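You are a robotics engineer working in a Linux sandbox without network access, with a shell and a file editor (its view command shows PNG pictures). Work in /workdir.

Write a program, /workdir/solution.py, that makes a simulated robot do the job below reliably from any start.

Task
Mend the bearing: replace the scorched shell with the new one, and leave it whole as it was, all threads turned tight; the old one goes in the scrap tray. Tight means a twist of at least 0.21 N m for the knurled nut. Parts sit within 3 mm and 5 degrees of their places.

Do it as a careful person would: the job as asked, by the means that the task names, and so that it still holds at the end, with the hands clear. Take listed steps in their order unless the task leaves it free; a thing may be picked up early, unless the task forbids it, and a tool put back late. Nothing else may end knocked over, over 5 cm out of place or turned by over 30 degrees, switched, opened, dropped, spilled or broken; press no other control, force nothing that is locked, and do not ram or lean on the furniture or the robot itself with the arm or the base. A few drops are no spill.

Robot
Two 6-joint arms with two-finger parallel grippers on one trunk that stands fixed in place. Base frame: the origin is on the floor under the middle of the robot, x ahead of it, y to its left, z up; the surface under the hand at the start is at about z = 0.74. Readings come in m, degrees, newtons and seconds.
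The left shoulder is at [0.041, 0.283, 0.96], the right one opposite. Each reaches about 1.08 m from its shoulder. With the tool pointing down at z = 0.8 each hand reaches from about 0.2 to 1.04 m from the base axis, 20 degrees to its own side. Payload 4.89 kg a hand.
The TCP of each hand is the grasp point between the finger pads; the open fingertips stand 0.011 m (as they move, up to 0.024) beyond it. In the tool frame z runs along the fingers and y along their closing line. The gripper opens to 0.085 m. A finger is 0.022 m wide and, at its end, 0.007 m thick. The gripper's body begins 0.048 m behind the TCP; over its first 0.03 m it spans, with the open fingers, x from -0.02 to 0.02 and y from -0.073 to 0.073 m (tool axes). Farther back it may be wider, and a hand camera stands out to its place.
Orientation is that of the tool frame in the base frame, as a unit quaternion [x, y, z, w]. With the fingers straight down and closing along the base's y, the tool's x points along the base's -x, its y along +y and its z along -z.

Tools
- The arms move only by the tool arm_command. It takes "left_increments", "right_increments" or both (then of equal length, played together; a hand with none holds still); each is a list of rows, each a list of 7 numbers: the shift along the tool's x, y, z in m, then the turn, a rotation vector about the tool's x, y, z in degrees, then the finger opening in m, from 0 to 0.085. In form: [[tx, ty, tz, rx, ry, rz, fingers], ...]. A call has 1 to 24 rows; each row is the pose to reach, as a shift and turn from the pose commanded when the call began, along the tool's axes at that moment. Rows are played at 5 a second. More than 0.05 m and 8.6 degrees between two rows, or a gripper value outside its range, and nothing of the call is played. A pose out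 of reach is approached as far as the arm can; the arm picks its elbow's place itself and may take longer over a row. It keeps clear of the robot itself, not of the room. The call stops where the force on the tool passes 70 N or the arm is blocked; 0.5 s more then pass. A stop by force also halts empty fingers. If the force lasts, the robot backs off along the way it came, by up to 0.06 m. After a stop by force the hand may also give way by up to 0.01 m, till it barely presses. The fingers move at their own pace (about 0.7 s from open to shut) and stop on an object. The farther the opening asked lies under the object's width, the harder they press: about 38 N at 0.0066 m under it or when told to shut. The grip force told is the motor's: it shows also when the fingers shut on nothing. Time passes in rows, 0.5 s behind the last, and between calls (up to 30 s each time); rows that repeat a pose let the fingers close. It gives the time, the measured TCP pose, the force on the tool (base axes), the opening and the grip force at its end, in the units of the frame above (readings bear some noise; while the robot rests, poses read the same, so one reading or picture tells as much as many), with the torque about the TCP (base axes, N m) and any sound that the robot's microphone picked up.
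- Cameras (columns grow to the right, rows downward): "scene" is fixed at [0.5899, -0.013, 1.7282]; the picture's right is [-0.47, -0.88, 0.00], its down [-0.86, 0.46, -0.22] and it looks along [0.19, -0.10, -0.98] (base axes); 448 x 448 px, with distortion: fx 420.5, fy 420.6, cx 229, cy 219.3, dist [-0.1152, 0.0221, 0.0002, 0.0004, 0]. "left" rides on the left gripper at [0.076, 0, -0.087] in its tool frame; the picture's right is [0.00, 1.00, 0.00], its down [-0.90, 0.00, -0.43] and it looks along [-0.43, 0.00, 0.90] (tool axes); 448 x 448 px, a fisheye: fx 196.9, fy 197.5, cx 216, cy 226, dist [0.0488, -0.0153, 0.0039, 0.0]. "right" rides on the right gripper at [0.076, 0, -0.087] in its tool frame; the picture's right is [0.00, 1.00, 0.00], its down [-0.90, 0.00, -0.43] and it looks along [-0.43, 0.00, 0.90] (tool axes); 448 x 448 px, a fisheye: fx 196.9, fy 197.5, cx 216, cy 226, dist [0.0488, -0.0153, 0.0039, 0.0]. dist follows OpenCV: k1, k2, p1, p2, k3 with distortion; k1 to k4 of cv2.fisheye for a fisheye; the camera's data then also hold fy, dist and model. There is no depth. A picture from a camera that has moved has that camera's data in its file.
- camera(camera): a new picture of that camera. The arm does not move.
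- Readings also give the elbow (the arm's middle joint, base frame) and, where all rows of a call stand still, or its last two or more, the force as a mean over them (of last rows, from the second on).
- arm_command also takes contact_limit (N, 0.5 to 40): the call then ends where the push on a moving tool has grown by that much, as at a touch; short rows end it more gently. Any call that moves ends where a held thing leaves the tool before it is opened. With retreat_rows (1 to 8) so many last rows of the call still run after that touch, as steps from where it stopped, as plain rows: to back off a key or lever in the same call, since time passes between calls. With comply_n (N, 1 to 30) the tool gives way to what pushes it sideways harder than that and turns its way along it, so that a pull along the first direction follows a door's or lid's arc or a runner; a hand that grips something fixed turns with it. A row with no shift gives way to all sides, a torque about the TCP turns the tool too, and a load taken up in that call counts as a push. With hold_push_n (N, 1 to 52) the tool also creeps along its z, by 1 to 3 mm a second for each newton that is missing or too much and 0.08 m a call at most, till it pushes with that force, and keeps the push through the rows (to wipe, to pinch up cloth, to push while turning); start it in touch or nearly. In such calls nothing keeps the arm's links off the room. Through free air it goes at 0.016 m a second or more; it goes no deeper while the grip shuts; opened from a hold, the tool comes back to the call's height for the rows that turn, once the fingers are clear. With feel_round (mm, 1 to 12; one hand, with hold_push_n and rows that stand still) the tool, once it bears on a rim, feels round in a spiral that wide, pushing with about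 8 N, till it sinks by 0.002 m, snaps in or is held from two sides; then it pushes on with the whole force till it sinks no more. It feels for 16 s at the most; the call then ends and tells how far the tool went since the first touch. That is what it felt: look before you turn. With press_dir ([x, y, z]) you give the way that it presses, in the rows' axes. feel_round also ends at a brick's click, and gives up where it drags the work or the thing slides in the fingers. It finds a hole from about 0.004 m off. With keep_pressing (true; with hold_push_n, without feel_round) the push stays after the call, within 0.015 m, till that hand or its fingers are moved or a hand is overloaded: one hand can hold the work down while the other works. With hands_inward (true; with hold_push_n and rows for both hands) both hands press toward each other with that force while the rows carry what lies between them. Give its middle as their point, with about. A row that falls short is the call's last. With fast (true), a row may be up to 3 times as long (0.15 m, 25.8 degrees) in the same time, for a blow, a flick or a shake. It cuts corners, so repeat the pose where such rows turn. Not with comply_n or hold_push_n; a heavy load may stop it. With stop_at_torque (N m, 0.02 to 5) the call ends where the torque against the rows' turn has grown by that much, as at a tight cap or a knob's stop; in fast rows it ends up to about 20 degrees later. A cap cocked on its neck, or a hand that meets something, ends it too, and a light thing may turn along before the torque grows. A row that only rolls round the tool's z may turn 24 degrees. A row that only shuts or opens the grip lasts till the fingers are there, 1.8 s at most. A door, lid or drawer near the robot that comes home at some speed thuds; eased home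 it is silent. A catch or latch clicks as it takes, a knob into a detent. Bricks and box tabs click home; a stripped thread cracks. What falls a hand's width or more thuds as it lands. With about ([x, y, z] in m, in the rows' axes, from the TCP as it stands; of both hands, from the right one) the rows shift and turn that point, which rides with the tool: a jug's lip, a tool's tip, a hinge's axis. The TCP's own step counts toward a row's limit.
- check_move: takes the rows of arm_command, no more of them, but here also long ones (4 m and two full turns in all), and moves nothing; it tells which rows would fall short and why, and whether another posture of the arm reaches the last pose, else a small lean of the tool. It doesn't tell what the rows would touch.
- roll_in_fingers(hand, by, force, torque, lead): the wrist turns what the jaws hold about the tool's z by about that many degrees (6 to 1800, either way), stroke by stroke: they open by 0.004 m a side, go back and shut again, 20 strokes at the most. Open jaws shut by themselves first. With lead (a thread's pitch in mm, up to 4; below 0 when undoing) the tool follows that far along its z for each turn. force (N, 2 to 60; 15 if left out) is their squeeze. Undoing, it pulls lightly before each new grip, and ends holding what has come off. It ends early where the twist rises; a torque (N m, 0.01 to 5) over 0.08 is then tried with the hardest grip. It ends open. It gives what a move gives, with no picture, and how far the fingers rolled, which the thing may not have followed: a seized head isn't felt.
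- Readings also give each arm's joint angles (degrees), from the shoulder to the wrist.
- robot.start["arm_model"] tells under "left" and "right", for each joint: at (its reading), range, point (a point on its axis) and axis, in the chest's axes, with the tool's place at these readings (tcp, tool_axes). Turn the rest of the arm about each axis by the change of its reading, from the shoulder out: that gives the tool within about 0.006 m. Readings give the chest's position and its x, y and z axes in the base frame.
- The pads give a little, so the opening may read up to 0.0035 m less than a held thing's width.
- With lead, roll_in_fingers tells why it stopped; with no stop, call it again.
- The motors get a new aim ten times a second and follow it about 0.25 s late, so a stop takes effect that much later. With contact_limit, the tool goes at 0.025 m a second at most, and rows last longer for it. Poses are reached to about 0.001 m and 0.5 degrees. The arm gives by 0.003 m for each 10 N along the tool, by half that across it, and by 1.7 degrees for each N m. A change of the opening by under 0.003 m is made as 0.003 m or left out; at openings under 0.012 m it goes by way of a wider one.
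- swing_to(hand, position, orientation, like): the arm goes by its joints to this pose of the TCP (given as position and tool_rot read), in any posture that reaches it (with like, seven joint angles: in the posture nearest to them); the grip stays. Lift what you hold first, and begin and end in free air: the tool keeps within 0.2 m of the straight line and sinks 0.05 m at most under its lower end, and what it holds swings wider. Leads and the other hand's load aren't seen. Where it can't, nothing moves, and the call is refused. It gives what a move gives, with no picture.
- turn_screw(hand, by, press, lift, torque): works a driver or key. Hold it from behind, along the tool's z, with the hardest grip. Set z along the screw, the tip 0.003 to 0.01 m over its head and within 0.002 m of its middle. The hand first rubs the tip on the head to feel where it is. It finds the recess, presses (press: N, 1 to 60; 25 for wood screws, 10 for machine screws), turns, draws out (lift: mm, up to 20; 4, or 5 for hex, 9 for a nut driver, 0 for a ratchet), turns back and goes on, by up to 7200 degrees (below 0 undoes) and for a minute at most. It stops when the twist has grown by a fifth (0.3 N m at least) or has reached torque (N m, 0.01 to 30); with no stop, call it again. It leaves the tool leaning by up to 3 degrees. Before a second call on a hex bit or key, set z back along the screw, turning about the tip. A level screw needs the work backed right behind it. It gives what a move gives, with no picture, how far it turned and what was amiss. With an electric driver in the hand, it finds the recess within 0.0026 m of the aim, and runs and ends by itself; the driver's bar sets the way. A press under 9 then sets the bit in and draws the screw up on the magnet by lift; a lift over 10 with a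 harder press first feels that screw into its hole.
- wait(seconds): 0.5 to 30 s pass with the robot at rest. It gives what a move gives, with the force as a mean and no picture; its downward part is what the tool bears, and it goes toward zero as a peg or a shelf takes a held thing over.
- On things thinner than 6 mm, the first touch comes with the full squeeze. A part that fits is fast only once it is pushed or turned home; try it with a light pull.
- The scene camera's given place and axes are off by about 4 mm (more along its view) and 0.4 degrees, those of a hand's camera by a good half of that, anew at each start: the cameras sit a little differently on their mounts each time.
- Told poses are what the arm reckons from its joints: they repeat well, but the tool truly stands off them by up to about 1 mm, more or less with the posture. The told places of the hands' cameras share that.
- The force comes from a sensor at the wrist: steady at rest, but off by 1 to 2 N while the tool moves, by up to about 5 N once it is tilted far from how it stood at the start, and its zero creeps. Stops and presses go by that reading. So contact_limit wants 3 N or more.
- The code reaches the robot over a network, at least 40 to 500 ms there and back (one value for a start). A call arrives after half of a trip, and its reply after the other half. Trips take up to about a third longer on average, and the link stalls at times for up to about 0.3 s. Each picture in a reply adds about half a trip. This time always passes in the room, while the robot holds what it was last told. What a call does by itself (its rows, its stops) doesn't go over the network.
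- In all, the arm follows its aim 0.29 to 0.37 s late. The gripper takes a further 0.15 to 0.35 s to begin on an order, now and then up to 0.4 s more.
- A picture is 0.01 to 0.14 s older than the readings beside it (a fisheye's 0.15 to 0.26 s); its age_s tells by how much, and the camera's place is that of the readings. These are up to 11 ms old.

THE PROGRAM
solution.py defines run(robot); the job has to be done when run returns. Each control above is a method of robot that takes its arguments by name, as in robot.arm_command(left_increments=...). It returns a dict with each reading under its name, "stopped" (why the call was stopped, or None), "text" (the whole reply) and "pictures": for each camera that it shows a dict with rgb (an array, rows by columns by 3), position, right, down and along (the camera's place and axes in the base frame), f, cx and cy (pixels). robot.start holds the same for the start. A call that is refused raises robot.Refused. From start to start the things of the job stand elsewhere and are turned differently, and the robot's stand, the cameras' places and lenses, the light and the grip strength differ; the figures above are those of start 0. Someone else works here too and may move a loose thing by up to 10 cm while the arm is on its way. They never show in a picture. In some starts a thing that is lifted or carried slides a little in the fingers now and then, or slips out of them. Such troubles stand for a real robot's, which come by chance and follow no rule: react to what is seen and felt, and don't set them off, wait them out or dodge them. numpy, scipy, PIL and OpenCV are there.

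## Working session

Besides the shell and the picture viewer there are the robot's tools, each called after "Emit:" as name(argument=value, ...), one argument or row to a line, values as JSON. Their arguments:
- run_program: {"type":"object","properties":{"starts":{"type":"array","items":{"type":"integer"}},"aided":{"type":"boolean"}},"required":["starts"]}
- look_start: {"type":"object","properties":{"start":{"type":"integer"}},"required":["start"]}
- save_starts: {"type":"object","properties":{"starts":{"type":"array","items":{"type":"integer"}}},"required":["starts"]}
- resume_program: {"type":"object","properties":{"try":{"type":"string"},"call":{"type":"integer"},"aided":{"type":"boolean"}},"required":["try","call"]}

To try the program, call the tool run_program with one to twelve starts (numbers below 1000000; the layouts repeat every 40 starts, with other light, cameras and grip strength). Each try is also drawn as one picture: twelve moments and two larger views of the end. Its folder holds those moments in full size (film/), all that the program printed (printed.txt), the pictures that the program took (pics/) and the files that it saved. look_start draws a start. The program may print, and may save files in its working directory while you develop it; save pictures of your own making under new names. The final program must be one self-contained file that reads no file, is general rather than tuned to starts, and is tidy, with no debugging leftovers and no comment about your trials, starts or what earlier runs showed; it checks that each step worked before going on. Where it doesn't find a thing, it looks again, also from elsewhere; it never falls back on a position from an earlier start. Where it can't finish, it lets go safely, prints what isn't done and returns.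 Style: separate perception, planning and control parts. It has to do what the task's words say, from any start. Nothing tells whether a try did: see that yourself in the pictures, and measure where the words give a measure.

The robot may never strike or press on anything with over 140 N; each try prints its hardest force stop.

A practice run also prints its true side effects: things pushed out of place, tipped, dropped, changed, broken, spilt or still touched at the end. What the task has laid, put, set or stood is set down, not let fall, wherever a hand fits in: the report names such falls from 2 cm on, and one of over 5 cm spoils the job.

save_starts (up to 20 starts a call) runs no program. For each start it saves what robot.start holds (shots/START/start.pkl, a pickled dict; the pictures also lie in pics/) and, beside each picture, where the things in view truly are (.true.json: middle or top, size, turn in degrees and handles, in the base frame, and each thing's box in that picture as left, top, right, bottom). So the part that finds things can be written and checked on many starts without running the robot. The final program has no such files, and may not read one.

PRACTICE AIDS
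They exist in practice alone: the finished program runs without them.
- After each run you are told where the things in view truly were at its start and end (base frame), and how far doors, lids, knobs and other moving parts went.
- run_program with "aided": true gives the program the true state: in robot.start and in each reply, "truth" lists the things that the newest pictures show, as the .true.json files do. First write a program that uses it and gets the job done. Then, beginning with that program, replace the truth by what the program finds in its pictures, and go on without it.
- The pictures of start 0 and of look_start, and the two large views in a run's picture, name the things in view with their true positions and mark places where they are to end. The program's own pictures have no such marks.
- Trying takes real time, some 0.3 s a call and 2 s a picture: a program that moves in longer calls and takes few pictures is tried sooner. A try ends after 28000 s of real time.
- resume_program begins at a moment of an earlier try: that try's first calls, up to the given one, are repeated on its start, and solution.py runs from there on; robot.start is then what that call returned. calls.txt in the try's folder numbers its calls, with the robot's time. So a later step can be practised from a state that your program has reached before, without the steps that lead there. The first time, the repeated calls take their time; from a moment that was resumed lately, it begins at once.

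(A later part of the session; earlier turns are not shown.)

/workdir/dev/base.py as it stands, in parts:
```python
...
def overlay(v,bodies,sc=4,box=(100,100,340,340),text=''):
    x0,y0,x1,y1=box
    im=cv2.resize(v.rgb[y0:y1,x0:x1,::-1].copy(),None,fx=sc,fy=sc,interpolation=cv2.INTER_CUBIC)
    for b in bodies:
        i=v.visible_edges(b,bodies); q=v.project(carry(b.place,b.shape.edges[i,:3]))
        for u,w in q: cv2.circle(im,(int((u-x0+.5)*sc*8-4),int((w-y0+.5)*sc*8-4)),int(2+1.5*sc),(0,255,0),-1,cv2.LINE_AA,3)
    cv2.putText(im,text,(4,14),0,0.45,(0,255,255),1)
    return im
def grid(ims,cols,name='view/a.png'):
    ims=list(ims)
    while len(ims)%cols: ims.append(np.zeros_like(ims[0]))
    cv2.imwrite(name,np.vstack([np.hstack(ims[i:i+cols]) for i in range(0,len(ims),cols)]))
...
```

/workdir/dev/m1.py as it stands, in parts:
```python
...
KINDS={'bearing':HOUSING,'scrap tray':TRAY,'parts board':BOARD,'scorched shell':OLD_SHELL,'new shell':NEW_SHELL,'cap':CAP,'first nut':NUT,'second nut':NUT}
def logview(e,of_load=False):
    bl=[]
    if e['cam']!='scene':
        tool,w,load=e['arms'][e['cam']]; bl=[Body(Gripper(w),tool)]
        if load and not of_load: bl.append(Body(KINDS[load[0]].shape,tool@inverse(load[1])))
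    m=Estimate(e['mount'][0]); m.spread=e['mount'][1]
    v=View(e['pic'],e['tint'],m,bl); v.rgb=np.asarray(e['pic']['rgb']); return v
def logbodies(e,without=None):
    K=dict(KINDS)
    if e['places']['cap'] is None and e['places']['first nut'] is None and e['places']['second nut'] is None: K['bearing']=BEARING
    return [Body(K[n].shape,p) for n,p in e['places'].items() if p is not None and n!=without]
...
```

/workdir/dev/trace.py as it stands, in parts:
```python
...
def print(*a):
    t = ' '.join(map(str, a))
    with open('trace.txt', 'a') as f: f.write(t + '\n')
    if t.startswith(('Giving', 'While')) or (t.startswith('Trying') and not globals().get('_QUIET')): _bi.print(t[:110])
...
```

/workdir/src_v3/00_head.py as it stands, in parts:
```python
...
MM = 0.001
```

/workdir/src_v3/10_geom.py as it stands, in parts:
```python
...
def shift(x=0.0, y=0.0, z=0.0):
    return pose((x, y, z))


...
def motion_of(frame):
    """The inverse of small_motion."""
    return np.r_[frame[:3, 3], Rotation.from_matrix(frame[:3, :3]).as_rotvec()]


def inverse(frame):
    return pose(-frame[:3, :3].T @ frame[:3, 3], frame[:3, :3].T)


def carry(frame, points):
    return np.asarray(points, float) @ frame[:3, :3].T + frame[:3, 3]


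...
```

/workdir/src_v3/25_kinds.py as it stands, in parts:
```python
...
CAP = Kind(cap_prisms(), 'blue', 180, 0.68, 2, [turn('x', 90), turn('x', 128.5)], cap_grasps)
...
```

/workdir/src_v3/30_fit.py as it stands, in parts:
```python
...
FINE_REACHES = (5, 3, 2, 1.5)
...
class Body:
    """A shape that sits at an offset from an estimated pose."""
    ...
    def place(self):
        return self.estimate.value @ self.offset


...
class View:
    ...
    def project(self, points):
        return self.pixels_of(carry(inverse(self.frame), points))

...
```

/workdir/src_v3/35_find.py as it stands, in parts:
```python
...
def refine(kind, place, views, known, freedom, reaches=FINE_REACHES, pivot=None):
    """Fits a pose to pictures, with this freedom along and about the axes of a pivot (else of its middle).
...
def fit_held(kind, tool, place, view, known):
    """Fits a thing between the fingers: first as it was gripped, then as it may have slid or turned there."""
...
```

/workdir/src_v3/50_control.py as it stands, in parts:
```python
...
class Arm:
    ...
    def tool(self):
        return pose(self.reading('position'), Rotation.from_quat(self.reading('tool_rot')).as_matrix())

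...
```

```bash
cd /workdir; cat dev/base.py; ls runs | tail -40; grep -n "held \|turned in\|DROP" runs/014_start27/trace.txt | head -60; grep -h "^  held" runs/013_*/trace.txt | sort | awk '{print $2}' | uniq -c
```

```text
import pickle, sys, json, os, glob, time
for f in sorted(glob.glob('/workdir/src/*.py')): exec(compile(open(f).read(),f,'exec'))
def toolpose(st,h): return pose(st[h+'_position'],Rotation.from_quat(st[h+'_tool_rot']).as_matrix())
def overlay(v,bodies,sc=4,box=(100,100,340,340),text=''):
    x0,y0,x1,y1=box
    im=cv2.resize(v.rgb[y0:y1,x0:x1,::-1].copy(),None,fx=sc,fy=sc,interpolation=cv2.INTER_CUBIC)
    for b in bodies:
        i=v.visible_edges(b,bodies); q=v.project(carry(b.place,b.shape.edges[i,:3]))
        for u,w in q: cv2.circle(im,(int((u-x0+.5)*sc*8-4),int((w-y0+.5)*sc*8-4)),int(2+1.5*sc),(0,255,0),-1,cv2.LINE_AA,3)
    cv2.putText(im,text,(4,14),0,0.45,(0,255,255),1)
    return im
def grid(ims,cols,name='view/a.png'):
    ims=list(ims)
    while len(ims)%cols: ims.append(np.zeros_like(ims[0]))
    cv2.imwrite(name,np.vstack([np.hstack(ims[i:i+cols]) for i in range(0,len(ims),cols)]))
def fmt(T): m=motion_of(T); return 'p[%.2f %.2f %.2f] r[%.2f %.2f %.2f]'%(*(m[:3]*1000),*np.degrees(m[3:]))
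def start(s): return pickle.load(open(f'/workdir/shots/{s}/start.pkl','rb'))
def truth(s):
    out={}
    for c in ('scene','left','right'):
        for t in json.load(open(f'/workdir/shots/{s}/pics/000_{c}.true.json'))['things']:
            if 'centre' in t: out.setdefault(t['name'],t)
    return out

def mkview(pic,tint=None,mount=None,st=None,h=None):
    bl=[Body(Gripper(st[h+'_width']),toolpose(st,h))] if h in('left','right') else []
    v=View(pic,table_tint(pic['rgb']) if tint is None else tint,mount or Estimate(np.eye(4)),bl); v.rgb=np.asarray(pic['rgb']); return v
011_start3
011_start30
011_start38
011_start6
011_start7
011_start8
012_start10
012_start11
012_start13
012_start14
012_start15
012_start16
012_start17
012_start18
012_start19
012_start4
012_start5
012_start9
013_start60
013_start62
013_start63
013_start66
013_start67
013_start69
013_start71
013_start72
013_start73
013_start74
013_start75
013_start76
014_start20
014_start22
014_start23
014_start26
014_start27
014_start29
014_start31
014_start32
014_start37
014_start39
60:DROP first nut [809.1 49.1 835.6] h118.3 l0.1
126:DROP second nut [789.3 137.2 837.1] h-176.5 l0.2
172:DROP cap [896.3 165.0 836.4] h89.9 l0.1
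186:DROP scorched shell [794.6 199.6 836.6] h90.0 l0.1
247:DROP new shell [726.2 5.6 782.7] h60.7 l0.2
265:  held 0.71 change in tool axes [-0.9  1.   0.3 -0.1 -0.1  0.5]
284:DROP cap [897.6 164.4 794.6] h90.0 l0.1
301:  held 0.72 change in tool axes [ 0.   0.4  0.2 -0.2 -0.4  0.2]
322:DROP first nut [751.7 66.7 819.7] h113.2 l0.2
441:  held 0.67 change in tool axes [  2.8  -0.1   4.   -0.4 -31.6   0. ]
443:Trying again: the first nut has turned in the fingers.
466:  held 0.63 change in tool axes [  3.1  -0.4   4.   -0.8 -31.3   0.1]
468:Trying again: the first nut has turned in the fingers.
491:  held 0.67 change in tool axes [  1.7  -0.2   5.1  -0.7 -31.4   0. ]
493:Trying again: the first nut has turned in the fingers.
516:  held 0.68 change in tool axes [  2.3  -0.2   4.   -0.5 -31.8   0.1]
518:Trying again: the first nut has turned in the fingers.
541:  held 0.67 change in tool axes [  1.9  -0.5   5.   -1.  -31.8   0.2]
543:Trying again: the first nut has turned in the fingers.
566:  held 0.64 change in tool axes [-0.3 -0.2  0.2 -0.  -0.1 -0. ]
622:DROP second nut [722.8 149.0 784.9] h174.9 l0.1
641:  held 0.70 change in tool axes [-0.1  0.8  1.6 -0.7 -3.4  0. ]
649:  held 0.80 change in tool axes [ 0.3  0.1 -0.3  0.  -0.   0. ]
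      1 0.55
      2 0.64
      1 0.65
      3 0.66
      1 0.67
      3 0.68
      3 0.69
      4 0.70
      4 0.71
      4 0.72
      6 0.73
      7 0.74
      4 0.75
      2 0.76
      2 0.78
      7 0.79
      1 0.80
      1 0.82
      2 0.83
      2 0.84
      1 0.87
```

```bash
cd /workdir; sed -n 320,470p runs/014_start27/trace.txt | grep -v "joint fit" | cut -c1-200; grep -h "^  held" runs/01[1234]_*/trace.txt | awk '{ if ($2<0.68) print }' | cut -c1-120
```

```text
    #241 568.6 l n1 [744.5 59.8 768.8] h38.3 l29.9 j6 61 F[-1.7, 1.0, 1.8] Mz-0.12 w27.7 g42   
    #242 571.5 l n9 [743.7 60.5 848.4] h38.3 l29.9 j6 61 F[-0.5, 0.9, -0.3] Mz-0.08 w27.2 g40   
DROP first nut [751.7 66.7 819.7] h113.2 l0.2
    #243 573.0 l n1 [743.9 60.6 848.8] h38.3 l29.9 j6 61 F[-0.5, 0.6, 0.1] Mz-0.06 w36.1 g0   
    #244 574.6 l n1 [743.9 60.6 848.8] h38.3 l29.9 j6 61 F[-0.6, 0.5, 0.1] Mz-0.05 w19.9 g0   
Trying again: the first nut slipped out of the fingers.
    #246 577.1 l n1 [743.7 60.8 873.0] h38.3 l29.9 j6 61 F[-1.2, 0.9, 0.7] Mz-0.11 w19.9 g0   
    #247 579.1 l n5 [772.1 101.9 871.4] h60.2 l0.3 j6 74 F[-1.8, 0.4, 0.2] Mz0.00 w84.8 g0   
  view 27 (#249) left
  sighting first nut 0.66F mid [765.4, -19.1, 752.5] h-29 l73 ['[0.724, 0.15, 0.748] y45 t0', '[0.763, -0.02, 0.754] y-176 t74'] next ['0.46'] (6.2s)
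    #250 589.2 l n4 [765.5 20.6 870.7] h90.2 l0.3 j6 110 F[-0.5, 1.6, 1.0] Mz0.02 w84.8 g0   
  view 28 (#252) left
  sighting first nut 0.63F mid [764.7, -19.0, 753.3] h-32 l75 ['[0.724, 0.15, 0.748] y45 t0', '[0.763, -0.02, 0.754] y-176 t74'] next ['0.49'] (5.5s)
    #253 600.8 l n16 [764.9 0.7 870.9] h-33.8 l0.2 j6 -12 F[-0.9, 0.7, 1.1] Mz0.00 w84.8 g0   
    #254 604.8 l n15 [764.7 -19.0 870.4] h-150.1 l0.1 j6 -127 F[-0.7, 0.7, 0.8] Mz0.02 w84.8 g0   
  view 29 (#256) left
  sighting first nut 0.62F mid [764.7, -19.4, 754.7] h-24 l74 ['[0.724, 0.15, 0.748] y45 t0', '[0.763, -0.02, 0.754] y-176 t74'] next ['0.51'] (4.7s)
  transfer left first nut None (0.0s)
  transfer left first nut None (0.1s)
  transfer right first nut None (0.1s)
  transfer left first nut cost 1.6 w28 take [766.7 -19.0 777.8] h-16.4 l2.8 put [903.9 186.2 746.2] h21.2 l44.0 (4.3s)
    #257 640.8 l n17 [766.3 -17.3 856.6] h-16.2 l2.6 j6 6 F[-1.2, 0.6, 0.8] Mz0.01 w84.8 g0   
    #258 642.8 l n1 [766.3 -16.7 822.7] h-16.3 l2.6 j6 6 F[-1.1, 0.1, 0.7] Mz0.02 w41.7 g0   
    #259 645.5 l n9 [766.3 -18.8 778.0] h-16.2 l2.6 j6 6 F[-0.5, 1.0, 0.8] Mz0.01 w41.7 g0 {'contact': 5.0}  
    #260 647.8 l n1 [766.3 -18.7 778.1] h-16.3 l2.6 j6 6 F[-0.5, 1.4, 1.1] Mz0.01 w27.2 g41   
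    #261 649.9 l n5 [766.6 -19.0 827.4] h-16.3 l2.6 j6 6 F[-0.5, 1.0, -0.1] Mz-0.01 w27.2 g42   
    #262 651.6 l n3 [766.5 -19.1 879.0] h-16.2 l2.6 j6 6 F[-0.6, 0.9, 0.8] Mz0.00 w27.2 g42   
    #263 655.2 l n13 [901.0 191.3 878.7] h-115.5 l33.8 j6 -116 F[-1.9, -0.8, 0.5] Mz0.16 w27.2 g42   
    #264 657.0 l n4 [901.0 192.0 817.2] h-115.4 l33.6 j6 -116 F[-1.7, -0.2, 0.5] Mz0.15 w27.2 g42   
    #265 661.3 l n20 [901.1 191.8 773.6] h-115.3 l33.4 j6 -116 F[-2.0, -1.0, 2.3] Mz0.18 w27.2 g42 {'contact': 5.0} stopped in row 18 (left hand): CONTACT; the commanded  
    #266 663.0 l n1 [901.1 191.8 773.6] h-115.3 l33.3 j6 -116 F[-2.1, -0.9, 1.4] Mz0.17 w41.2 g0   
    #267 664.6 l n3 [902.2 216.8 811.1] h-115.4 l33.3 j6 -118 F[-1.7, -1.0, 0.2] Mz0.12 w41.2 g0   
    #268 666.1 l n2 [902.4 216.6 867.0] h-115.3 l33.3 j6 -118 F[-1.7, 0.2, 1.3] Mz0.12 w41.2 g0   
    #269 668.2 l n5 [881.8 146.8 870.3] h-120.3 l0.3 j6 -111 F[-0.6, 0.5, 1.4] Mz0.00 w85.1 g0   
  view 30 (#271) left
  sighting first nut 0.73L mid [903.6, 180.7, 752.3] h19 l44 ['[0.724, 0.15, 0.748] y45 t0', '[0.902, 0.18, 0.752] y88 t45'] next ['0.54'] (5.6s)
    #272 679.1 l n12 [903.5 182.8 870.0] h-26.3 l0.3 j6 -20 F[-1.3, -0.1, 0.6] Mz0.02 w85.1 g0   
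    #273 682.3 l n11 [923.6 215.7 870.0] h59.7 l0.1 j6 64 F[-0.6, 0.4, 0.9] Mz0.01 w85.1 g0   
  view 31 (#275) left
  sighting first nut 0.69L mid [902.9, 181.1, 752.3] h38 l44 ['[0.724, 0.15, 0.748] y45 t0', '[0.902, 0.18, 0.752] y88 t45'] next ['0.49'] (7.5s)
  transfer left first nut None (0.0s)
  transfer left first nut cost 1.6 w28 take [901.3 174.4 771.6] h76.3 l1.0 put [900.9 181.1 740.2] h30.0 l0.0 (4.0s)
    #276 698.7 l n3 [901.1 175.6 827.3] h76.4 l1.1 j6 83 F[-1.5, 0.7, 0.6] Mz0.02 w85.1 g0   
    #277 700.6 l n1 [901.6 175.0 816.6] h76.2 l1.1 j6 83 F[-1.2, 0.1, 0.5] Mz0.00 w41.2 g0   
    #278 703.3 l n9 [901.6 174.3 771.2] h76.2 l1.1 j6 83 F[-0.3, 1.4, 1.2] Mz0.01 w41.2 g0 {'contact': 5.0}  
    #279 705.8 l n1 [901.6 174.3 771.4] h76.2 l1.1 j6 83 F[-0.2, 1.1, 1.5] Mz0.01 w27.2 g42   
    #280 707.8 l n5 [901.5 174.2 821.3] h76.2 l1.1 j6 83 F[-0.7, 0.5, 0.4] Mz-0.01 w27.2 g42   
    #281 709.1 l n1 [901.5 174.1 831.5] h76.2 l1.1 j6 83 F[-0.7, 1.6, 0.4] Mz-0.01 w27.2 g42   
    #282 711.4 l n6 [903.2 189.3 830.6] h75.0 l45.0 j6 63 F[-1.8, -0.7, 0.3] Mz0.14 w27.2 g42   
    #283 712.6 l n1 [903.4 189.4 812.9] h75.0 l45.0 j6 63 F[-2.3, -1.0, -0.2] Mz0.21 w27.2 g42   
    #284 717.0 l n21 [903.2 189.1 767.1] h75.0 l45.0 j6 63 F[-2.4, -0.6, 2.3] Mz0.21 w27.2 g41 {'contact': 5.0} stopped in row 19 (left hand): CONTACT; the commanded  
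    #285 718.6 l n1 [903.2 189.1 767.0] h75.0 l45.0 j6 63 F[-2.2, -0.7, 1.2] Mz0.21 w41.2 g0   
    #286 720.2 l n3 [911.4 219.8 798.8] h74.9 l45.0 j6 61 F[-2.6, -1.3, 0.2] Mz0.20 w41.2 g0   
    #287 721.7 l n2 [911.3 219.6 845.8] h74.8 l44.9 j6 61 F[-1.8, -0.9, 1.2] Mz0.14 w41.2 g0   
    #288 723.9 l n6 [920.8 215.2 870.6] h59.9 l0.2 j6 64 F[-1.1, 1.1, 0.8] Mz0.00 w85.1 g0   
  view 32 (#290) left
  sighting first nut 0.89L mid [902.0, 180.7, 748.7] h37 l0 ['[0.724, 0.15, 0.748] y45 t0', '[0.901, 0.18, 0.748] y90 t0'] next ['0.49'] (2.8s)
  transfer left first nut cost 0.8 w28 take [902.0 180.7 767.1] h51.5 l0.0 put [810.9 49.1 823.7] h30.0 l0.0 (1.9s)
    #291 731.8 l n2 [902.2 181.1 818.6] h51.6 l0.1 j6 59 F[-1.5, 1.8, 0.6] Mz0.02 w85.1 g0   
    #292 733.6 l n1 [902.0 181.1 812.2] h51.6 l0.3 j6 59 F[-1.4, 1.2, 0.7] Mz0.01 w41.2 g0   
    #293 736.6 l n10 [902.0 181.1 767.1] h51.6 l0.3 j6 59 F[-0.3, 0.9, 1.4] Mz0.01 w41.2 g0 {'contact': 5.0}  
    #294 739.1 l n1 [901.9 181.0 767.3] h51.6 l0.3 j6 59 F[-0.3, 0.9, 1.3] Mz0.03 w27.7 g42   
    #295 741.3 l n6 [901.7 181.1 816.8] h51.6 l0.1 j6 59 F[-0.4, 1.0, -0.6] Mz-0.01 w27.7 g42   
    #296 743.2 l n1 [901.7 181.1 816.4] h51.6 l0.3 j6 59 F[-0.5, 1.1, -0.5] Mz-0.01 w27.7 g23   
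    #297 744.9 l n3 [902.3 181.4 868.2] h51.6 l0.1 j6 59 F[-0.9, 1.2, -0.4] Mz-0.02 w27.7 g23   
    #298 747.6 l n9 [810.3 48.8 866.4] h45.1 l0.4 j6 62 F[-0.7, 0.8, 0.2] Mz0.00 w27.7 g22   
    #299 748.8 l n1 [810.5 48.6 863.5] h45.1 l0.4 j6 62 F[-0.9, 1.0, 0.6] Mz0.00 w27.7 g22   
  view 33 (#301) left
  held 0.67 change in tool axes [  2.8  -0.1   4.   -0.4 -31.6   0. ]
  housing moved [-0.14  0.11  0.49 -0.   -0.   -0.02] load [815.4  53.5 843.9] ['[0.724, 0.15, 0.748] y45 t0', '[0.809, 0.047, 0.845] y84 t1'] (1.4s)
Trying again: the first nut has turned in the fingers.
  view 34 (#303) left
    #304 756.2 l n1 [810.6 48.8 872.4] h45.1 l0.4 j6 62 F[-1.4, 1.2, 0.5] Mz-0.01 w27.7 g23   
    #305 759.0 l n9 [901.8 185.2 872.5] h74.8 l31.5 j6 71 F[-1.4, 0.3, 0.3] Mz0.10 w27.7 g22   
    #306 760.6 l n3 [901.8 185.0 814.0] h74.8 l31.5 j6 71 F[-1.6, -0.3, -0.1] Mz0.13 w27.7 g23   
    #307 765.0 l n20 [902.1 185.0 766.5] h74.8 l31.5 j6 71 F[-1.1, -0.6, 1.5] Mz0.12 w27.7 g22 {'contact': 5.0} stopped in row 18 (left hand): CONTACT; the commanded  
    #308 766.5 l n1 [902.0 184.9 766.6] h74.8 l31.5 j6 71 F[-1.7, -0.7, 1.0] Mz0.14 w40.9 g0   
    #309 768.1 l n3 [907.1 208.0 804.7] h74.8 l31.5 j6 69 F[-2.0, 0.7, -0.1] Mz0.16 w40.9 g0   
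    #310 769.4 l n1 [907.9 208.1 816.8] h74.8 l31.5 j6 69 F[-1.7, 0.0, 1.1] Mz0.11 w40.9 g0   
    #311 771.4 l n5 [921.3 215.9 870.8] h60.1 l0.4 j6 65 F[-0.7, 1.0, 0.2] Mz0.00 w85.1 g0   
  view 35 (#313) left
  sighting first nut 0.88L mid [898.8, 168.4, 748.7] h-7 l0 ['[0.724, 0.15, 0.748] y45 t0', '[0.897, 0.168, 0.748] y114 t0'] next ['0.58'] (2.8s)
  transfer left first nut cost 0.8 w28 take [898.8 168.4 767.1] h53.3 l0.0 put [810.9 49.1 823.7] h45.0 l0.0 (1.8s)
    #314 779.2 l n2 [898.6 168.5 832.3] h53.4 l0.0 j6 61 F[-0.7, 1.4, 1.0] Mz0.01 w85.1 g0   
    #315 781.1 l n1 [898.4 168.7 811.6] h53.5 l0.1 j6 61 F[-1.0, 1.0, 1.8] Mz0.00 w41.2 g0   
    #316 783.9 l n9 [899.4 168.5 767.3] h53.5 l0.1 j6 61 F[-0.7, 0.4, 1.0] Mz0.02 w41.2 g0 {'contact': 5.0}  
    #317 786.1 l n1 [899.4 168.5 767.3] h53.5 l0.1 j6 61 F[-0.8, 0.6, 0.9] Mz0.02 w28.0 g42   
    #318 788.3 l n6 [899.1 168.6 817.8] h53.5 l0.1 j6 61 F[-0.7, 0.8, 0.1] Mz-0.01 w28.0 g42   
    #319 790.2 l n1 [899.1 168.5 817.4] h53.5 l0.1 j6 61 F[-0.7, 0.6, 0.2] Mz-0.01 w28.0 g22   
    #320 791.9 l n3 [899.4 168.4 868.0] h53.5 l0.1 j6 61 F[-0.3, 1.2, -0.3] Mz-0.02 w28.0 g23   
    #321 794.4 l n8 [809.9 49.6 867.0] h44.8 l0.1 j6 62 F[0.4, 0.6, 0.9] Mz-0.01 w28.0 g23   
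    #322 795.6 l n1 [811.0 49.3 863.3] h44.9 l0.1 j6 62 F[-0.8, 1.2, 0.3] Mz0.02 w28.0 g23   
  view 36 (#324) left
  held 0.63 change in tool axes [  3.1  -0.4   4.   -0.8 -31.3   0.1]
  housing moved [-0.35 -0.06  0.39 -0.   -0.   -0.08] load [815.6  53.8 843.5] ['[0.724, 0.15, 0.748] y45 t0', '[0.81, 0.048, 0.844] y105 t0'] (1.7s)
Trying again: the first nut has turned in the fingers.
  view 37 (#326) left
    #327 803.4 l n1 [811.0 49.4 872.5] h44.9 l0.0 j6 62 F[-1.0, 0.7, 0.4] Mz0.00 w28.0 g23   
  held 0.19 change in tool axes [-1.6 -0.1 -0.3 -0.   0.  -0. ]
  held 0.63 change in tool axes [ 0.1  0.1 -0.3 -0.1 -0.2 -0. ]
  held 0.63 change in tool axes [-1.7 -0.2  3.3 -0.9 -0.9  0.1]
  held 0.66 change in tool axes [-15.1  -0.1  13.1  -1.6  16.8   0.1]
  held 0.61 change in tool axes [-0.1  0.1 -0.2 -0.1  0.  -0. ]
  held 0.65 change in tool axes [-0.3  0.2  0.4 -0.1  0.2 -0.1]
  held 0.63 change in tool axes [ 0.   0.2 -0.1 -0.1 -0.2 -0.1]
  held 0.66 change in tool axes [-0.1 -0.2 -0.   0.  -0.1  0.1]
  held 0.66 change in tool axes [-14.8   0.4  13.4  -0.2  18.6  -0. ]
  held 0.62 change in tool axes [-0.5  0.1 -0.  -0.  -0.2 -0. ]
  held 0.65 change in tool axes [-0.1  0.2  0.3 -0.1 -0.1 -0.1]
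  held 0.61 change in tool axes [-0.5  0.4  2.2 -0.5  4.3  0. ]
  held 0.67 change in tool axes [-15.1   0.1  10.3  -0.2  13.8   0. ]
  held 0.61 change in tool axes [-0.8 -0.2  0.5  0.   0.2  0.1]
  held 0.61 change in tool axes [ 0.5  1.   6.   0.2 -4.2 -0. ]
  held 0.67 change in tool axes [ 0.1  0.   0.1 -0.   0.1 -0. ]
  held 0.65 change in tool axes [ 0.   0.2 -0.5  0.  -0.3 -0. ]
  held 0.63 change in tool axes [ 0.   0.2  0.2 -0.1 -0.  -0.1]
  held 0.67 change in tool axes [-0.6  0.   0.2 -0.1  0.1  0. ]
  held 0.65 change in tool axes [-14.9   0.   12.9  -1.   17.7   0.1]
  held 0.61 change in tool axes [ 0.1  0.1 -0.2 -0.  -0.1 -0. ]
  held 0.65 change in tool axes [-0.5  0.   0.  -0.  -0.1 -0. ]
  held 0.63 change in tool axes [ 1.4 -0.8  1.6 -0.2 -5.9 -0. ]
  held 0.66 change in tool axes [ 2.1 -0.3  0.7 -0.2 -1.3  0.4]
  held 0.66 change in tool axes [ 1.9 -0.3  0.7 -0.2 -1.2  0.5]
  held 0.66 change in tool axes [ 0.8  0.9  0.1  0.  -0.1 -0. ]
  held 0.64 change in tool axes [ 0.1  0.5 -2.2  0.6  4.1 -0. ]
  held 0.65 change in tool axes [-0.7 -0.  -0.6 -0.1  1.8 -0. ]
  held 0.55 change in tool axes [-0.  -0.2  0.8  0.1  0.3 -0.4]
  held 0.64 change in tool axes [-0.5  0.6  0.4  0.  -0.1 -0. ]
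  held 0.67 change in tool axes [ 1.9  0.2  0.5  0.5 -4.   0.1]
  held 0.10 change in tool axes [  5.1  -0.2   8.2  -0.2 -11.7  -0.2]
  held 0.67 change in tool axes [  2.8  -0.1   4.   -0.4 -31.6   0. ]
  held 0.63 change in tool axes [  3.1  -0.4   4.   -0.8 -31.3   0.1]
  held 0.67 change in tool axes [  1.7  -0.2   5.1  -0.7 -31.4   0. ]
  held 0.67 change in tool axes [  1.9  -0.5   5.   -1.  -31.8   0.2]
  held 0.64 change in tool axes [-0.3 -0.2  0.2 -0.  -0.1 -0. ]
  held 0.07 change in tool axes [  9.2   0.2   1.4   0.3 -10.5   0.1]
  held 0.66 change in tool axes [-0.8  0.1 -0.1  0.1  3.  -0. ]
  held 0.22 change in tool axes [-3.6 -0.2 -2.4  0.1  7.   0.1]
  held 0.61 change in tool axes [-0.9  0.5  0.3 -0.1  2.6 -0. ]
  held 0.65 change in tool axes [ 0.7  0.2  0.9  0.2 -3.  -0.1]
```

```bash
cd /workdir; cat > dev/h1.py <<'EOF'
exec(open('dev/m1.py').read())
import re
def held_entries(runs):
    for run in runs:
        if not os.path.exists(run+'/log.pkl'): continue
        lines=open(run+'/trace.txt').read().split('\n'); last=None; ks=[]
        for i,l in enumerate(lines):
            m=re.match(r'  view (\d+)',l)
            if m: last=int(m.group(1))
            if l.startswith('  held'): ks.append((last,l,lines[i+1]))
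        if not ks: continue
        L=pickle.load(open(run+'/log.pkl','rb'))
        for k,l,nx in ks: yield os.path.basename(run),k,L[k],l,nx
if __name__=='__main__' and sys.argv[0].endswith('h1.py'):
    out=list(held_entries(sorted(glob.glob('runs/01[1-9]_*'))))
    pickle.dump(out,open('dev/held.pkl','wb')); print(len(out))
EOF
python3 dev/h1.py
cat > dev/h2.py <<'EOF'
exec(open('dev/m1.py').read())
H=pickle.load(open('dev/held.pkl','rb'))
ims=[]
for run,k,e,l,nx in H:
    if run=='014_start27' and k in (33,36):
        tool,w,(name,g)=e['arms'][e['cam']]; kind=KINDS[name]; v=logview(e,True)
        known=logbodies(e); place=tool@inverse(g); pads=tool@shift(z=15*MM)
        a=refine(kind,place,[v],known,((1.5,.3,.7),(.3,.5,.5)),FINE_REACHES,pads)
        b=fit_held(kind,tool,place,v,known)
        c=v.project(carry(place,kind.shape.middle)[None])[0].astype(int); box=(c[0]-50,c[1]-50,c[0]+50,c[1]+50)
        ims+=[overlay(v,[],5,box),overlay(v,[Body(kind.shape,a.place)],5,box,'%.2f'%a.score),overlay(v,[Body(kind.shape,b.place)],5,box,'%.2f'%b.score)]
grid(ims,3)
EOF
python3 dev/h2.py
```

```text
Traceback (most recent call last):
  File "/workdir/dev/h1.py", line 15, in <module>
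    out=list(held_entries(sorted(glob.glob('runs/01[1-9]_*'))))
  File "/workdir/dev/h1.py", line 6, in held_entries
    lines=open(run+'/trace.txt').read().split('\n'); last=None; ks=[]
          ~~~~^^^^^^^^^^^^^^^^^^
FileNotFoundError: [Errno 2] No such file or directory: 'runs/011_start12/trace.txt'
Traceback (most recent call last):
  File "/workdir/dev/h2.py", line 2, in <module>
    H=pickle.load(open('dev/held.pkl','rb'))
                  ~~~~^^^^^^^^^^^^^^^^^^^^^
FileNotFoundError: [Errno 2] No such file or directory: 'dev/held.pkl'
```

View /workdir/view/a.png

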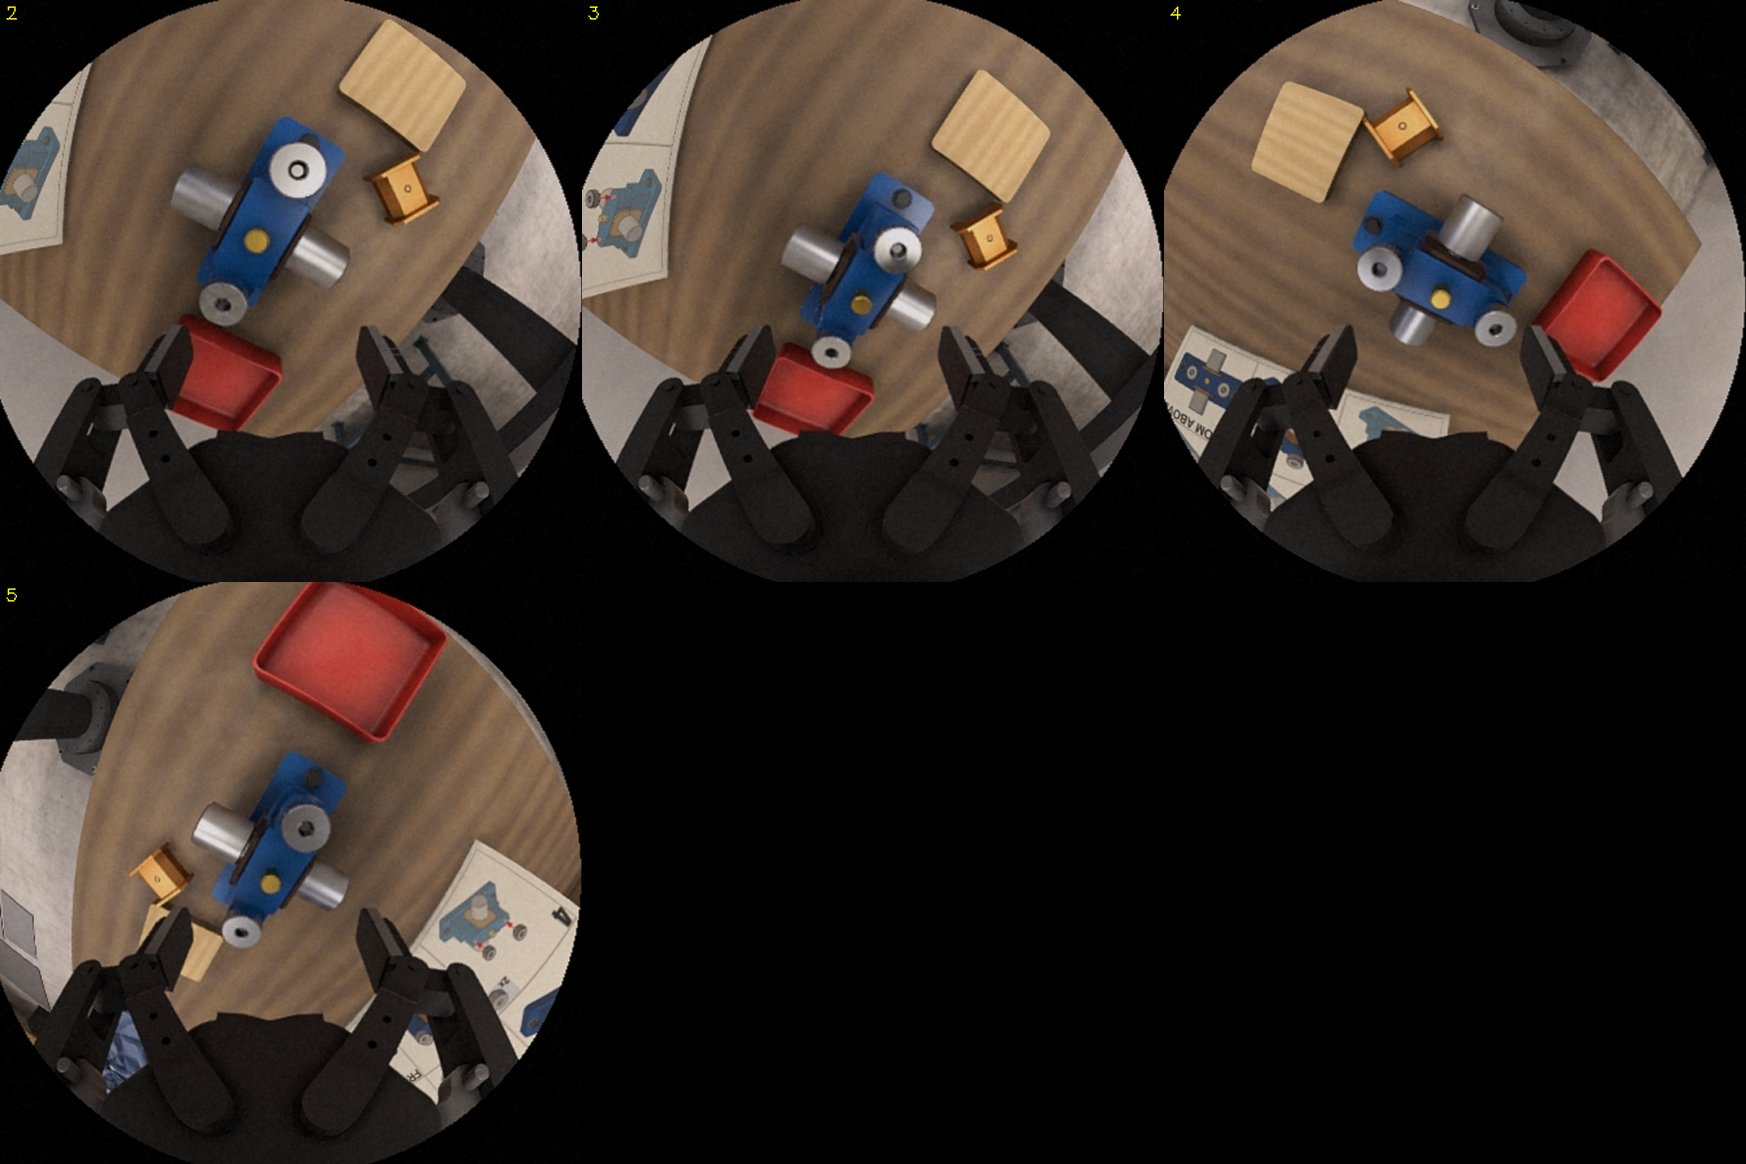

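```bash
cd /workdir; sed -i "s#if not os.path.exists(run+'/log.pkl'): continue#if not (os.path.exists(run+'/log.pkl') and os.path.exists(run+'/trace.txt')): continue#" dev/h1.py; python3 dev/h1.py && python3 dev/h2.py
```

```text
144
```

View /workdir/view/a.png

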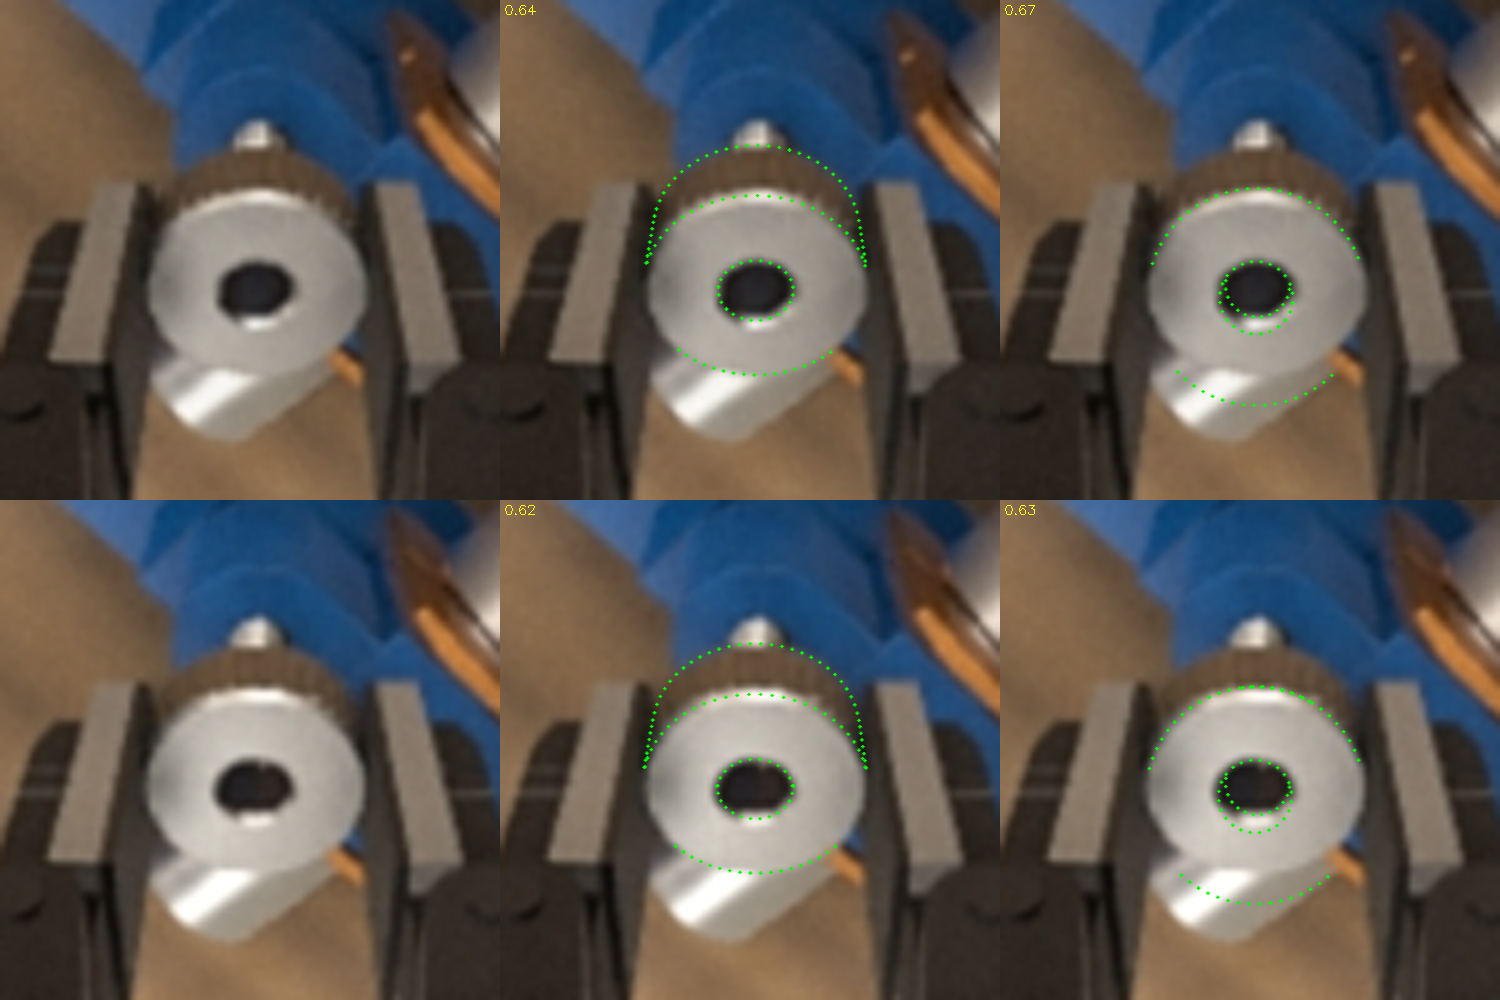

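```bash
cd /workdir; cat > dev/h3.py <<'EOF'
exec(open('dev/m1.py').read())
H=pickle.load(open('dev/held.pkl','rb'))
for run,k,e,l,nx in H:
    tool,w,(name,g)=e['arms'][e['cam']]; kind=KINDS[name]; v=logview(e,True)
    known=logbodies(e); place=tool@inverse(g); pads=tool@shift(z=15*MM)
    spin=3.0 if kind is CAP else 0.5
    a=refine(kind,place,[v],known,((1.5,.3,.7),(.3,.5,spin)),FINE_REACHES,pads)
    if a.score>kind.clear_score: continue
    b=fit_held(kind,tool,place,v,known)
    ch=lambda r:np.round(motion_of(inverse(pads)@r.place@inverse(place)@pads)*[1e3,1e3,1e3,57.3,57.3,57.3],1)[[0,1,2,4]]
    tr=re.search(r'load (\[.*?\]) (.*)\(',nx) if (re:=__import__('re')) else None
    print(run,k,name,'firm %.2f'%a.score,ch(a),'' if a.score==b.score else 'loose %.2f %s'%(b.score+.04,ch(b)), (tr.group(2)[:90] if tr and a.score!=b.score else ''), np.round(carry(b.place,kind.shape.middle)*1000,1) if a.score!=b.score else '')
EOF
python3 dev/h3.py
```

```text
012_start14 18 first nut firm 0.67 [ 0.  -0.2  0.5 -0. ]   
012_start16 30 second nut firm 0.18 [-1.6 -0.2 -0.3  0. ]   
012_start5 25 first nut firm 0.42 [ 1.4  0.3 -0.6 -0. ] loose 0.69 [-0.   0.5  3.4  4.2] ['[0.689, 0.071, 0.748] y51 t180', '[0.809, -0.052, 0.845] y-68 t180']  [808.2 -52.6 841.3]
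012_start5 26 first nut firm 0.70 [-0.1  0.2 -0.  -0.2]   
012_start5 27 first nut firm 0.64 [-0.1 -0.1  0.2 -0. ]   
012_start5 30 first nut firm 0.38 [ 1.3  0.3 -0.5 -0.2] loose 0.67 [0.1 0.7 3.2 4.1] ['[0.689, 0.071, 0.748] y51 t180', '[0.809, -0.052, 0.845] y-66 t180']  [808.2 -52.7 841.6]
012_start5 31 first nut firm 0.67 [-0.2  0.2 -0.  -0. ]   
012_start5 32 first nut firm 0.69 [-0.2  0.2  0.3  0.2]   
012_start5 35 first nut firm 0.36 [ 1.1  0.2 -0.2 -0.2] loose 0.65 [0.2 0.6 3.3 4.3] ['[0.689, 0.071, 0.748] y51 t180', '[0.809, -0.051, 0.845] y-60 t180']  [808.3 -52.2 841.2]
012_start5 36 first nut firm 0.68 [-0.   0.1 -0.1 -0.1]   
012_start5 40 first nut firm 0.38 [ 2.   0.4 -0.5 -0.1] loose 0.66 [0.9 0.5 3.3 4.8] ['[0.689, 0.071, 0.748] y51 t180', '[0.809, -0.051, 0.845] y-54 t180']  [808.4 -52.9 841.4]
012_start5 41 first nut firm 0.68 [-0.5  0.1 -0.1 -0.2]   
012_start5 42 first nut firm 0.68 [-0.1  0.3  0.3 -0.1]   
012_start5 45 first nut firm 0.40 [ 1.1  0.2  0.1 -0. ] loose 0.65 [0.7 0.6 2.1 4.3] ['[0.689, 0.071, 0.748] y51 t180', '[0.809, -0.052, 0.845] y-53 t180']  [808.3 -53.3 842.2]
012_start5 46 first nut firm 0.62 [ 0.3  0.3 -0.2  0.2]   
012_start5 47 first nut firm 0.66 [-0.6 -0.2  0.3  0.1]   
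012_start5 50 first nut firm 0.35 [ 1.7  0.2 -0.2 -0.2] loose 0.63 [0.7 0.8 3.5 4. ] ['[0.689, 0.071, 0.748] y51 t180', '[0.809, -0.052, 0.845] y-50 t180']  [808.2 -52.9 840.6]
012_start5 51 first nut firm 0.68 [ 0.2 -0.  -0.   0.1]   
012_start5 52 first nut firm 0.66 [-0.1  0.1 -0.4 -0.3]   
012_start5 55 first nut firm 0.39 [ 1.2  0.1 -0.3  0.2] loose 0.66 [ -0.8   0.4   6.  155.7] ['[0.689, 0.071, 0.748] y51 t180', '[0.809, -0.051, 0.845] y-42 t180']  [808.5 -51.2 844.8]
012_start5 60 first nut firm 0.37 [ 1.5  0.4 -0.4  0. ] loose 0.67 [0.  0.7 3.6 4.1] ['[0.689, 0.071, 0.748] y51 t180', '[0.809, -0.051, 0.845] y-39 t180']  [808.4 -51.8 840.9]
012_start5 61 first nut firm 0.67 [-0.1  0.2  0.  -0.1]   
012_start9 19 new shell firm 0.58 [0.1 0.9 1.  0.9] loose 0.65 [-0.6  0.8  1.9  3.5] ['[0.811, -0.009, 0.827] y-89 t4']  [812.3  -9.8 826.2]
012_start9 29 first nut firm 0.57 [-0.1 -0.8 -0.1 -0.2] loose 0.65 [ 0.1 -0.8 -0.9  4.3] ['[0.72, -0.003, 0.748] y61 t0', '[0.811, -0.052, 0.845] y67 t0']  [812.  -52.5 845.9]
012_start9 31 second nut firm 0.50 [ 0.2 -0.6  0.3  0.3] loose 0.62 [ 0.9 -0.7 -0.7  3.7] ['[0.811, 0.031, 0.844] y175 t1', '[0.81, -0.052, 0.824] y46 t0']  [811.6  30.7 845.2]
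012_start9 32 second nut firm 0.66 [ 0.3 -0.4 -0.2 -0. ]   
013_start66 19 first nut firm 0.69 [ 0.6  0.6  0.3 -0.2] loose 0.76 [ 0.1  0.6  1.1 -2.8]   [809.8 -51.4 844.3]
013_start66 21 second nut firm 0.66 [ 0.7  0.3  0.2 -0.3] loose 0.72 [ 0.8  0.3 -0.3 -3.9]   [810.1  33.2 845.4]
013_start67 17 cap firm 0.66 [ 1.7 -0.2  0.7 -1.3]   
013_start67 22 cap firm 0.66 [ 1.6 -0.2  0.6 -1.2]   
013_start67 27 cap firm 0.68 [ 1.6 -0.3  0.9 -1.1]   
013_start67 37 first nut firm 0.69 [-0.2  0.2  0.2 -0.2] loose 0.74 [-0.8  0.2  1.  -2.9]   [812.   48.5 844.1]
013_start67 39 second nut firm 0.63 [ 1.7 -0.9  0.4  0.2] loose 0.72 [ 1.9 -1.1  0.5 -3.9]   [814.3 131.9 846.1]
013_start69 18 first nut firm 0.66 [ 0.7  0.9  0.1 -0.1]   
013_start69 30 second nut firm 0.59 [-0.1 -0.1  0.3 -0.3] loose 0.74 [-0.6 -0.1  0.3  4.1]   [809.9  82.9 844.3]
013_start73 23 second nut firm 0.60 [ 0.2  0.3 -0.4 -0.4] loose 0.68 [ 1.2  0.4 -2.2  4.1]   [809.5  29.1 847.2]
013_start73 24 second nut firm 0.63 [-0.6 -0.1 -0.1  0. ] loose 0.69 [-0.2 -0.  -0.6  1.8]   [809.2  29.6 845.9]
013_start74 12 new shell firm 0.55 [ 0.  -0.2  0.8  0.3]   
013_start74 18 first nut firm 0.64 [-0.5  0.6  0.4 -0.1]   
013_start76 17 first nut firm 0.69 [-0.1 -0.6  0.3 -0.1]   
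013_start76 19 second nut firm 0.56 [ 0.7 -0.   0.1  0.1] loose 0.71 [ 0.8  0.1  0.4 -4. ]   [810.8  81.9 844.6]
014_start22 28 first nut firm 0.06 [ 0.5 -0.   0.1  0. ] loose 0.14 [  2.1  -0.2   7.9 -11.7]  [810.5 -49.6 836.5]
014_start27 33 first nut firm 0.64 [ 0.2 -0.1  0.5 -0.2] loose 0.71 [ -5.   -0.1   1.7 -31.6] ['[0.724, 0.15, 0.748] y45 t0', '[0.809, 0.047, 0.845] y84 t1']  [815.4  53.5 843.9]
014_start27 36 first nut firm 0.62 [ 0.5 -0.2  0.7 -0.1] loose 0.67 [ -4.7  -0.2   1.8 -31.3] ['[0.724, 0.15, 0.748] y45 t0', '[0.81, 0.048, 0.844] y105 t0']  [815.6  53.8 843.5]
014_start27 39 first nut firm 0.60 [-0.1 -0.2  0.6 -0.1] loose 0.71 [ -6.1  -0.1   2.9 -31.4] ['[0.724, 0.15, 0.748] y45 t0', '[0.81, 0.048, 0.845] y112 t0']  [816.6  54.9 843.2]
014_start27 42 first nut firm 0.62 [-0.3 -0.2  0.4 -0.2] loose 0.72 [ -5.7  -0.1   1.8 -31.8] ['[0.724, 0.15, 0.748] y45 t0', '[0.81, 0.048, 0.845] y138 t1']  [815.9  54.5 843.5]
014_start27 45 first nut firm 0.64 [-0.2 -0.4  0.5 -0.1] loose 0.71 [ -6.   -0.3   2.7 -31.8] ['[0.724, 0.15, 0.748] y45 t0', '[0.81, 0.049, 0.845] y162 t1']  [816.6  54.8 842.8]
014_start27 48 first nut firm 0.64 [-0.3 -0.2  0.2 -0.1]   
014_start27 51 second nut firm 0.67 [ 0.2  1.   0.1 -0.4] loose 0.74 [-0.9  1.   1.5 -3.4] ['[0.81, 0.134, 0.845] y46 t1', '[0.81, 0.048, 0.824] y130 t0']  [811.7 132.8 843.4]
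014_start29 22 first nut firm 0.05 [ 0.4  0.1  0.  -0.1] loose 0.11 [  6.4   0.1   1.1 -10.5]  [805.9   1.7 844.4]
014_start29 30 second nut firm 0.64 [ 0.   0.1  0.2 -0.2] loose 0.70 [ 0.   0.1 -0.1  3. ] ['[0.81, 0.081, 0.845] y78 t1', '[0.81, -0.002, 0.824] y-29 t0']  [809.2  80.9 845.4]
014_start31 34 first nut firm 0.68 [ 0.1  0.5  0.3 -0.2] loose 0.72 [-0.8  0.5  1.6 -2.8] ['[0.69, -0.01, 0.748] y51 t0', '[0.809, -0.052, 0.845] y-42 t1']  [809.6 -50.6 843.7]
014_start31 36 second nut firm 0.21 [-0.  -0.1 -0.1 -0. ] loose 0.26 [-1.8 -0.2 -2.5  7. ]  [810.4  31.7 846.6]
014_start31 57 second nut firm 0.61 [ 0.1  0.5  0.2 -0.1] loose 0.65 [-0.2  0.6  0.3  2.6] ['[0.81, 0.032, 0.845] y63 t1', '[0.81, -0.052, 0.824] y-127 t0']  [809.6  33.5 844.7]
014_start32 33 first nut firm 0.67 [ 0.2  0.2 -0.1 -0.3] loose 0.77 [ 0.1  0.2 -0.4  3.9] ['[0.705, -0.084, 0.748] y50 t0', '[0.811, -0.051, 0.845] y-25 t1']  [810.  -50.4 845.6]
014_start32 36 second nut firm 0.66 [ 0.6 -0.   0.1 -0.3] loose 0.74 [ 0.  -0.1  1.1 -3.8] ['[0.81, 0.033, 0.844] y90 t0', '[0.81, -0.052, 0.824] y-70 t0']  [810.1  32.9 843.5]
014_start37 58 second nut firm 0.64 [ 0.5  0.2  0.1 -0.3] loose 0.69 [-0.1  0.2  0.9 -3. ] ['[0.81, 0.032, 0.846] y-152 t0', '[0.81, -0.052, 0.824] y-39 t0']  [810.7  31.4 844.6]
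```

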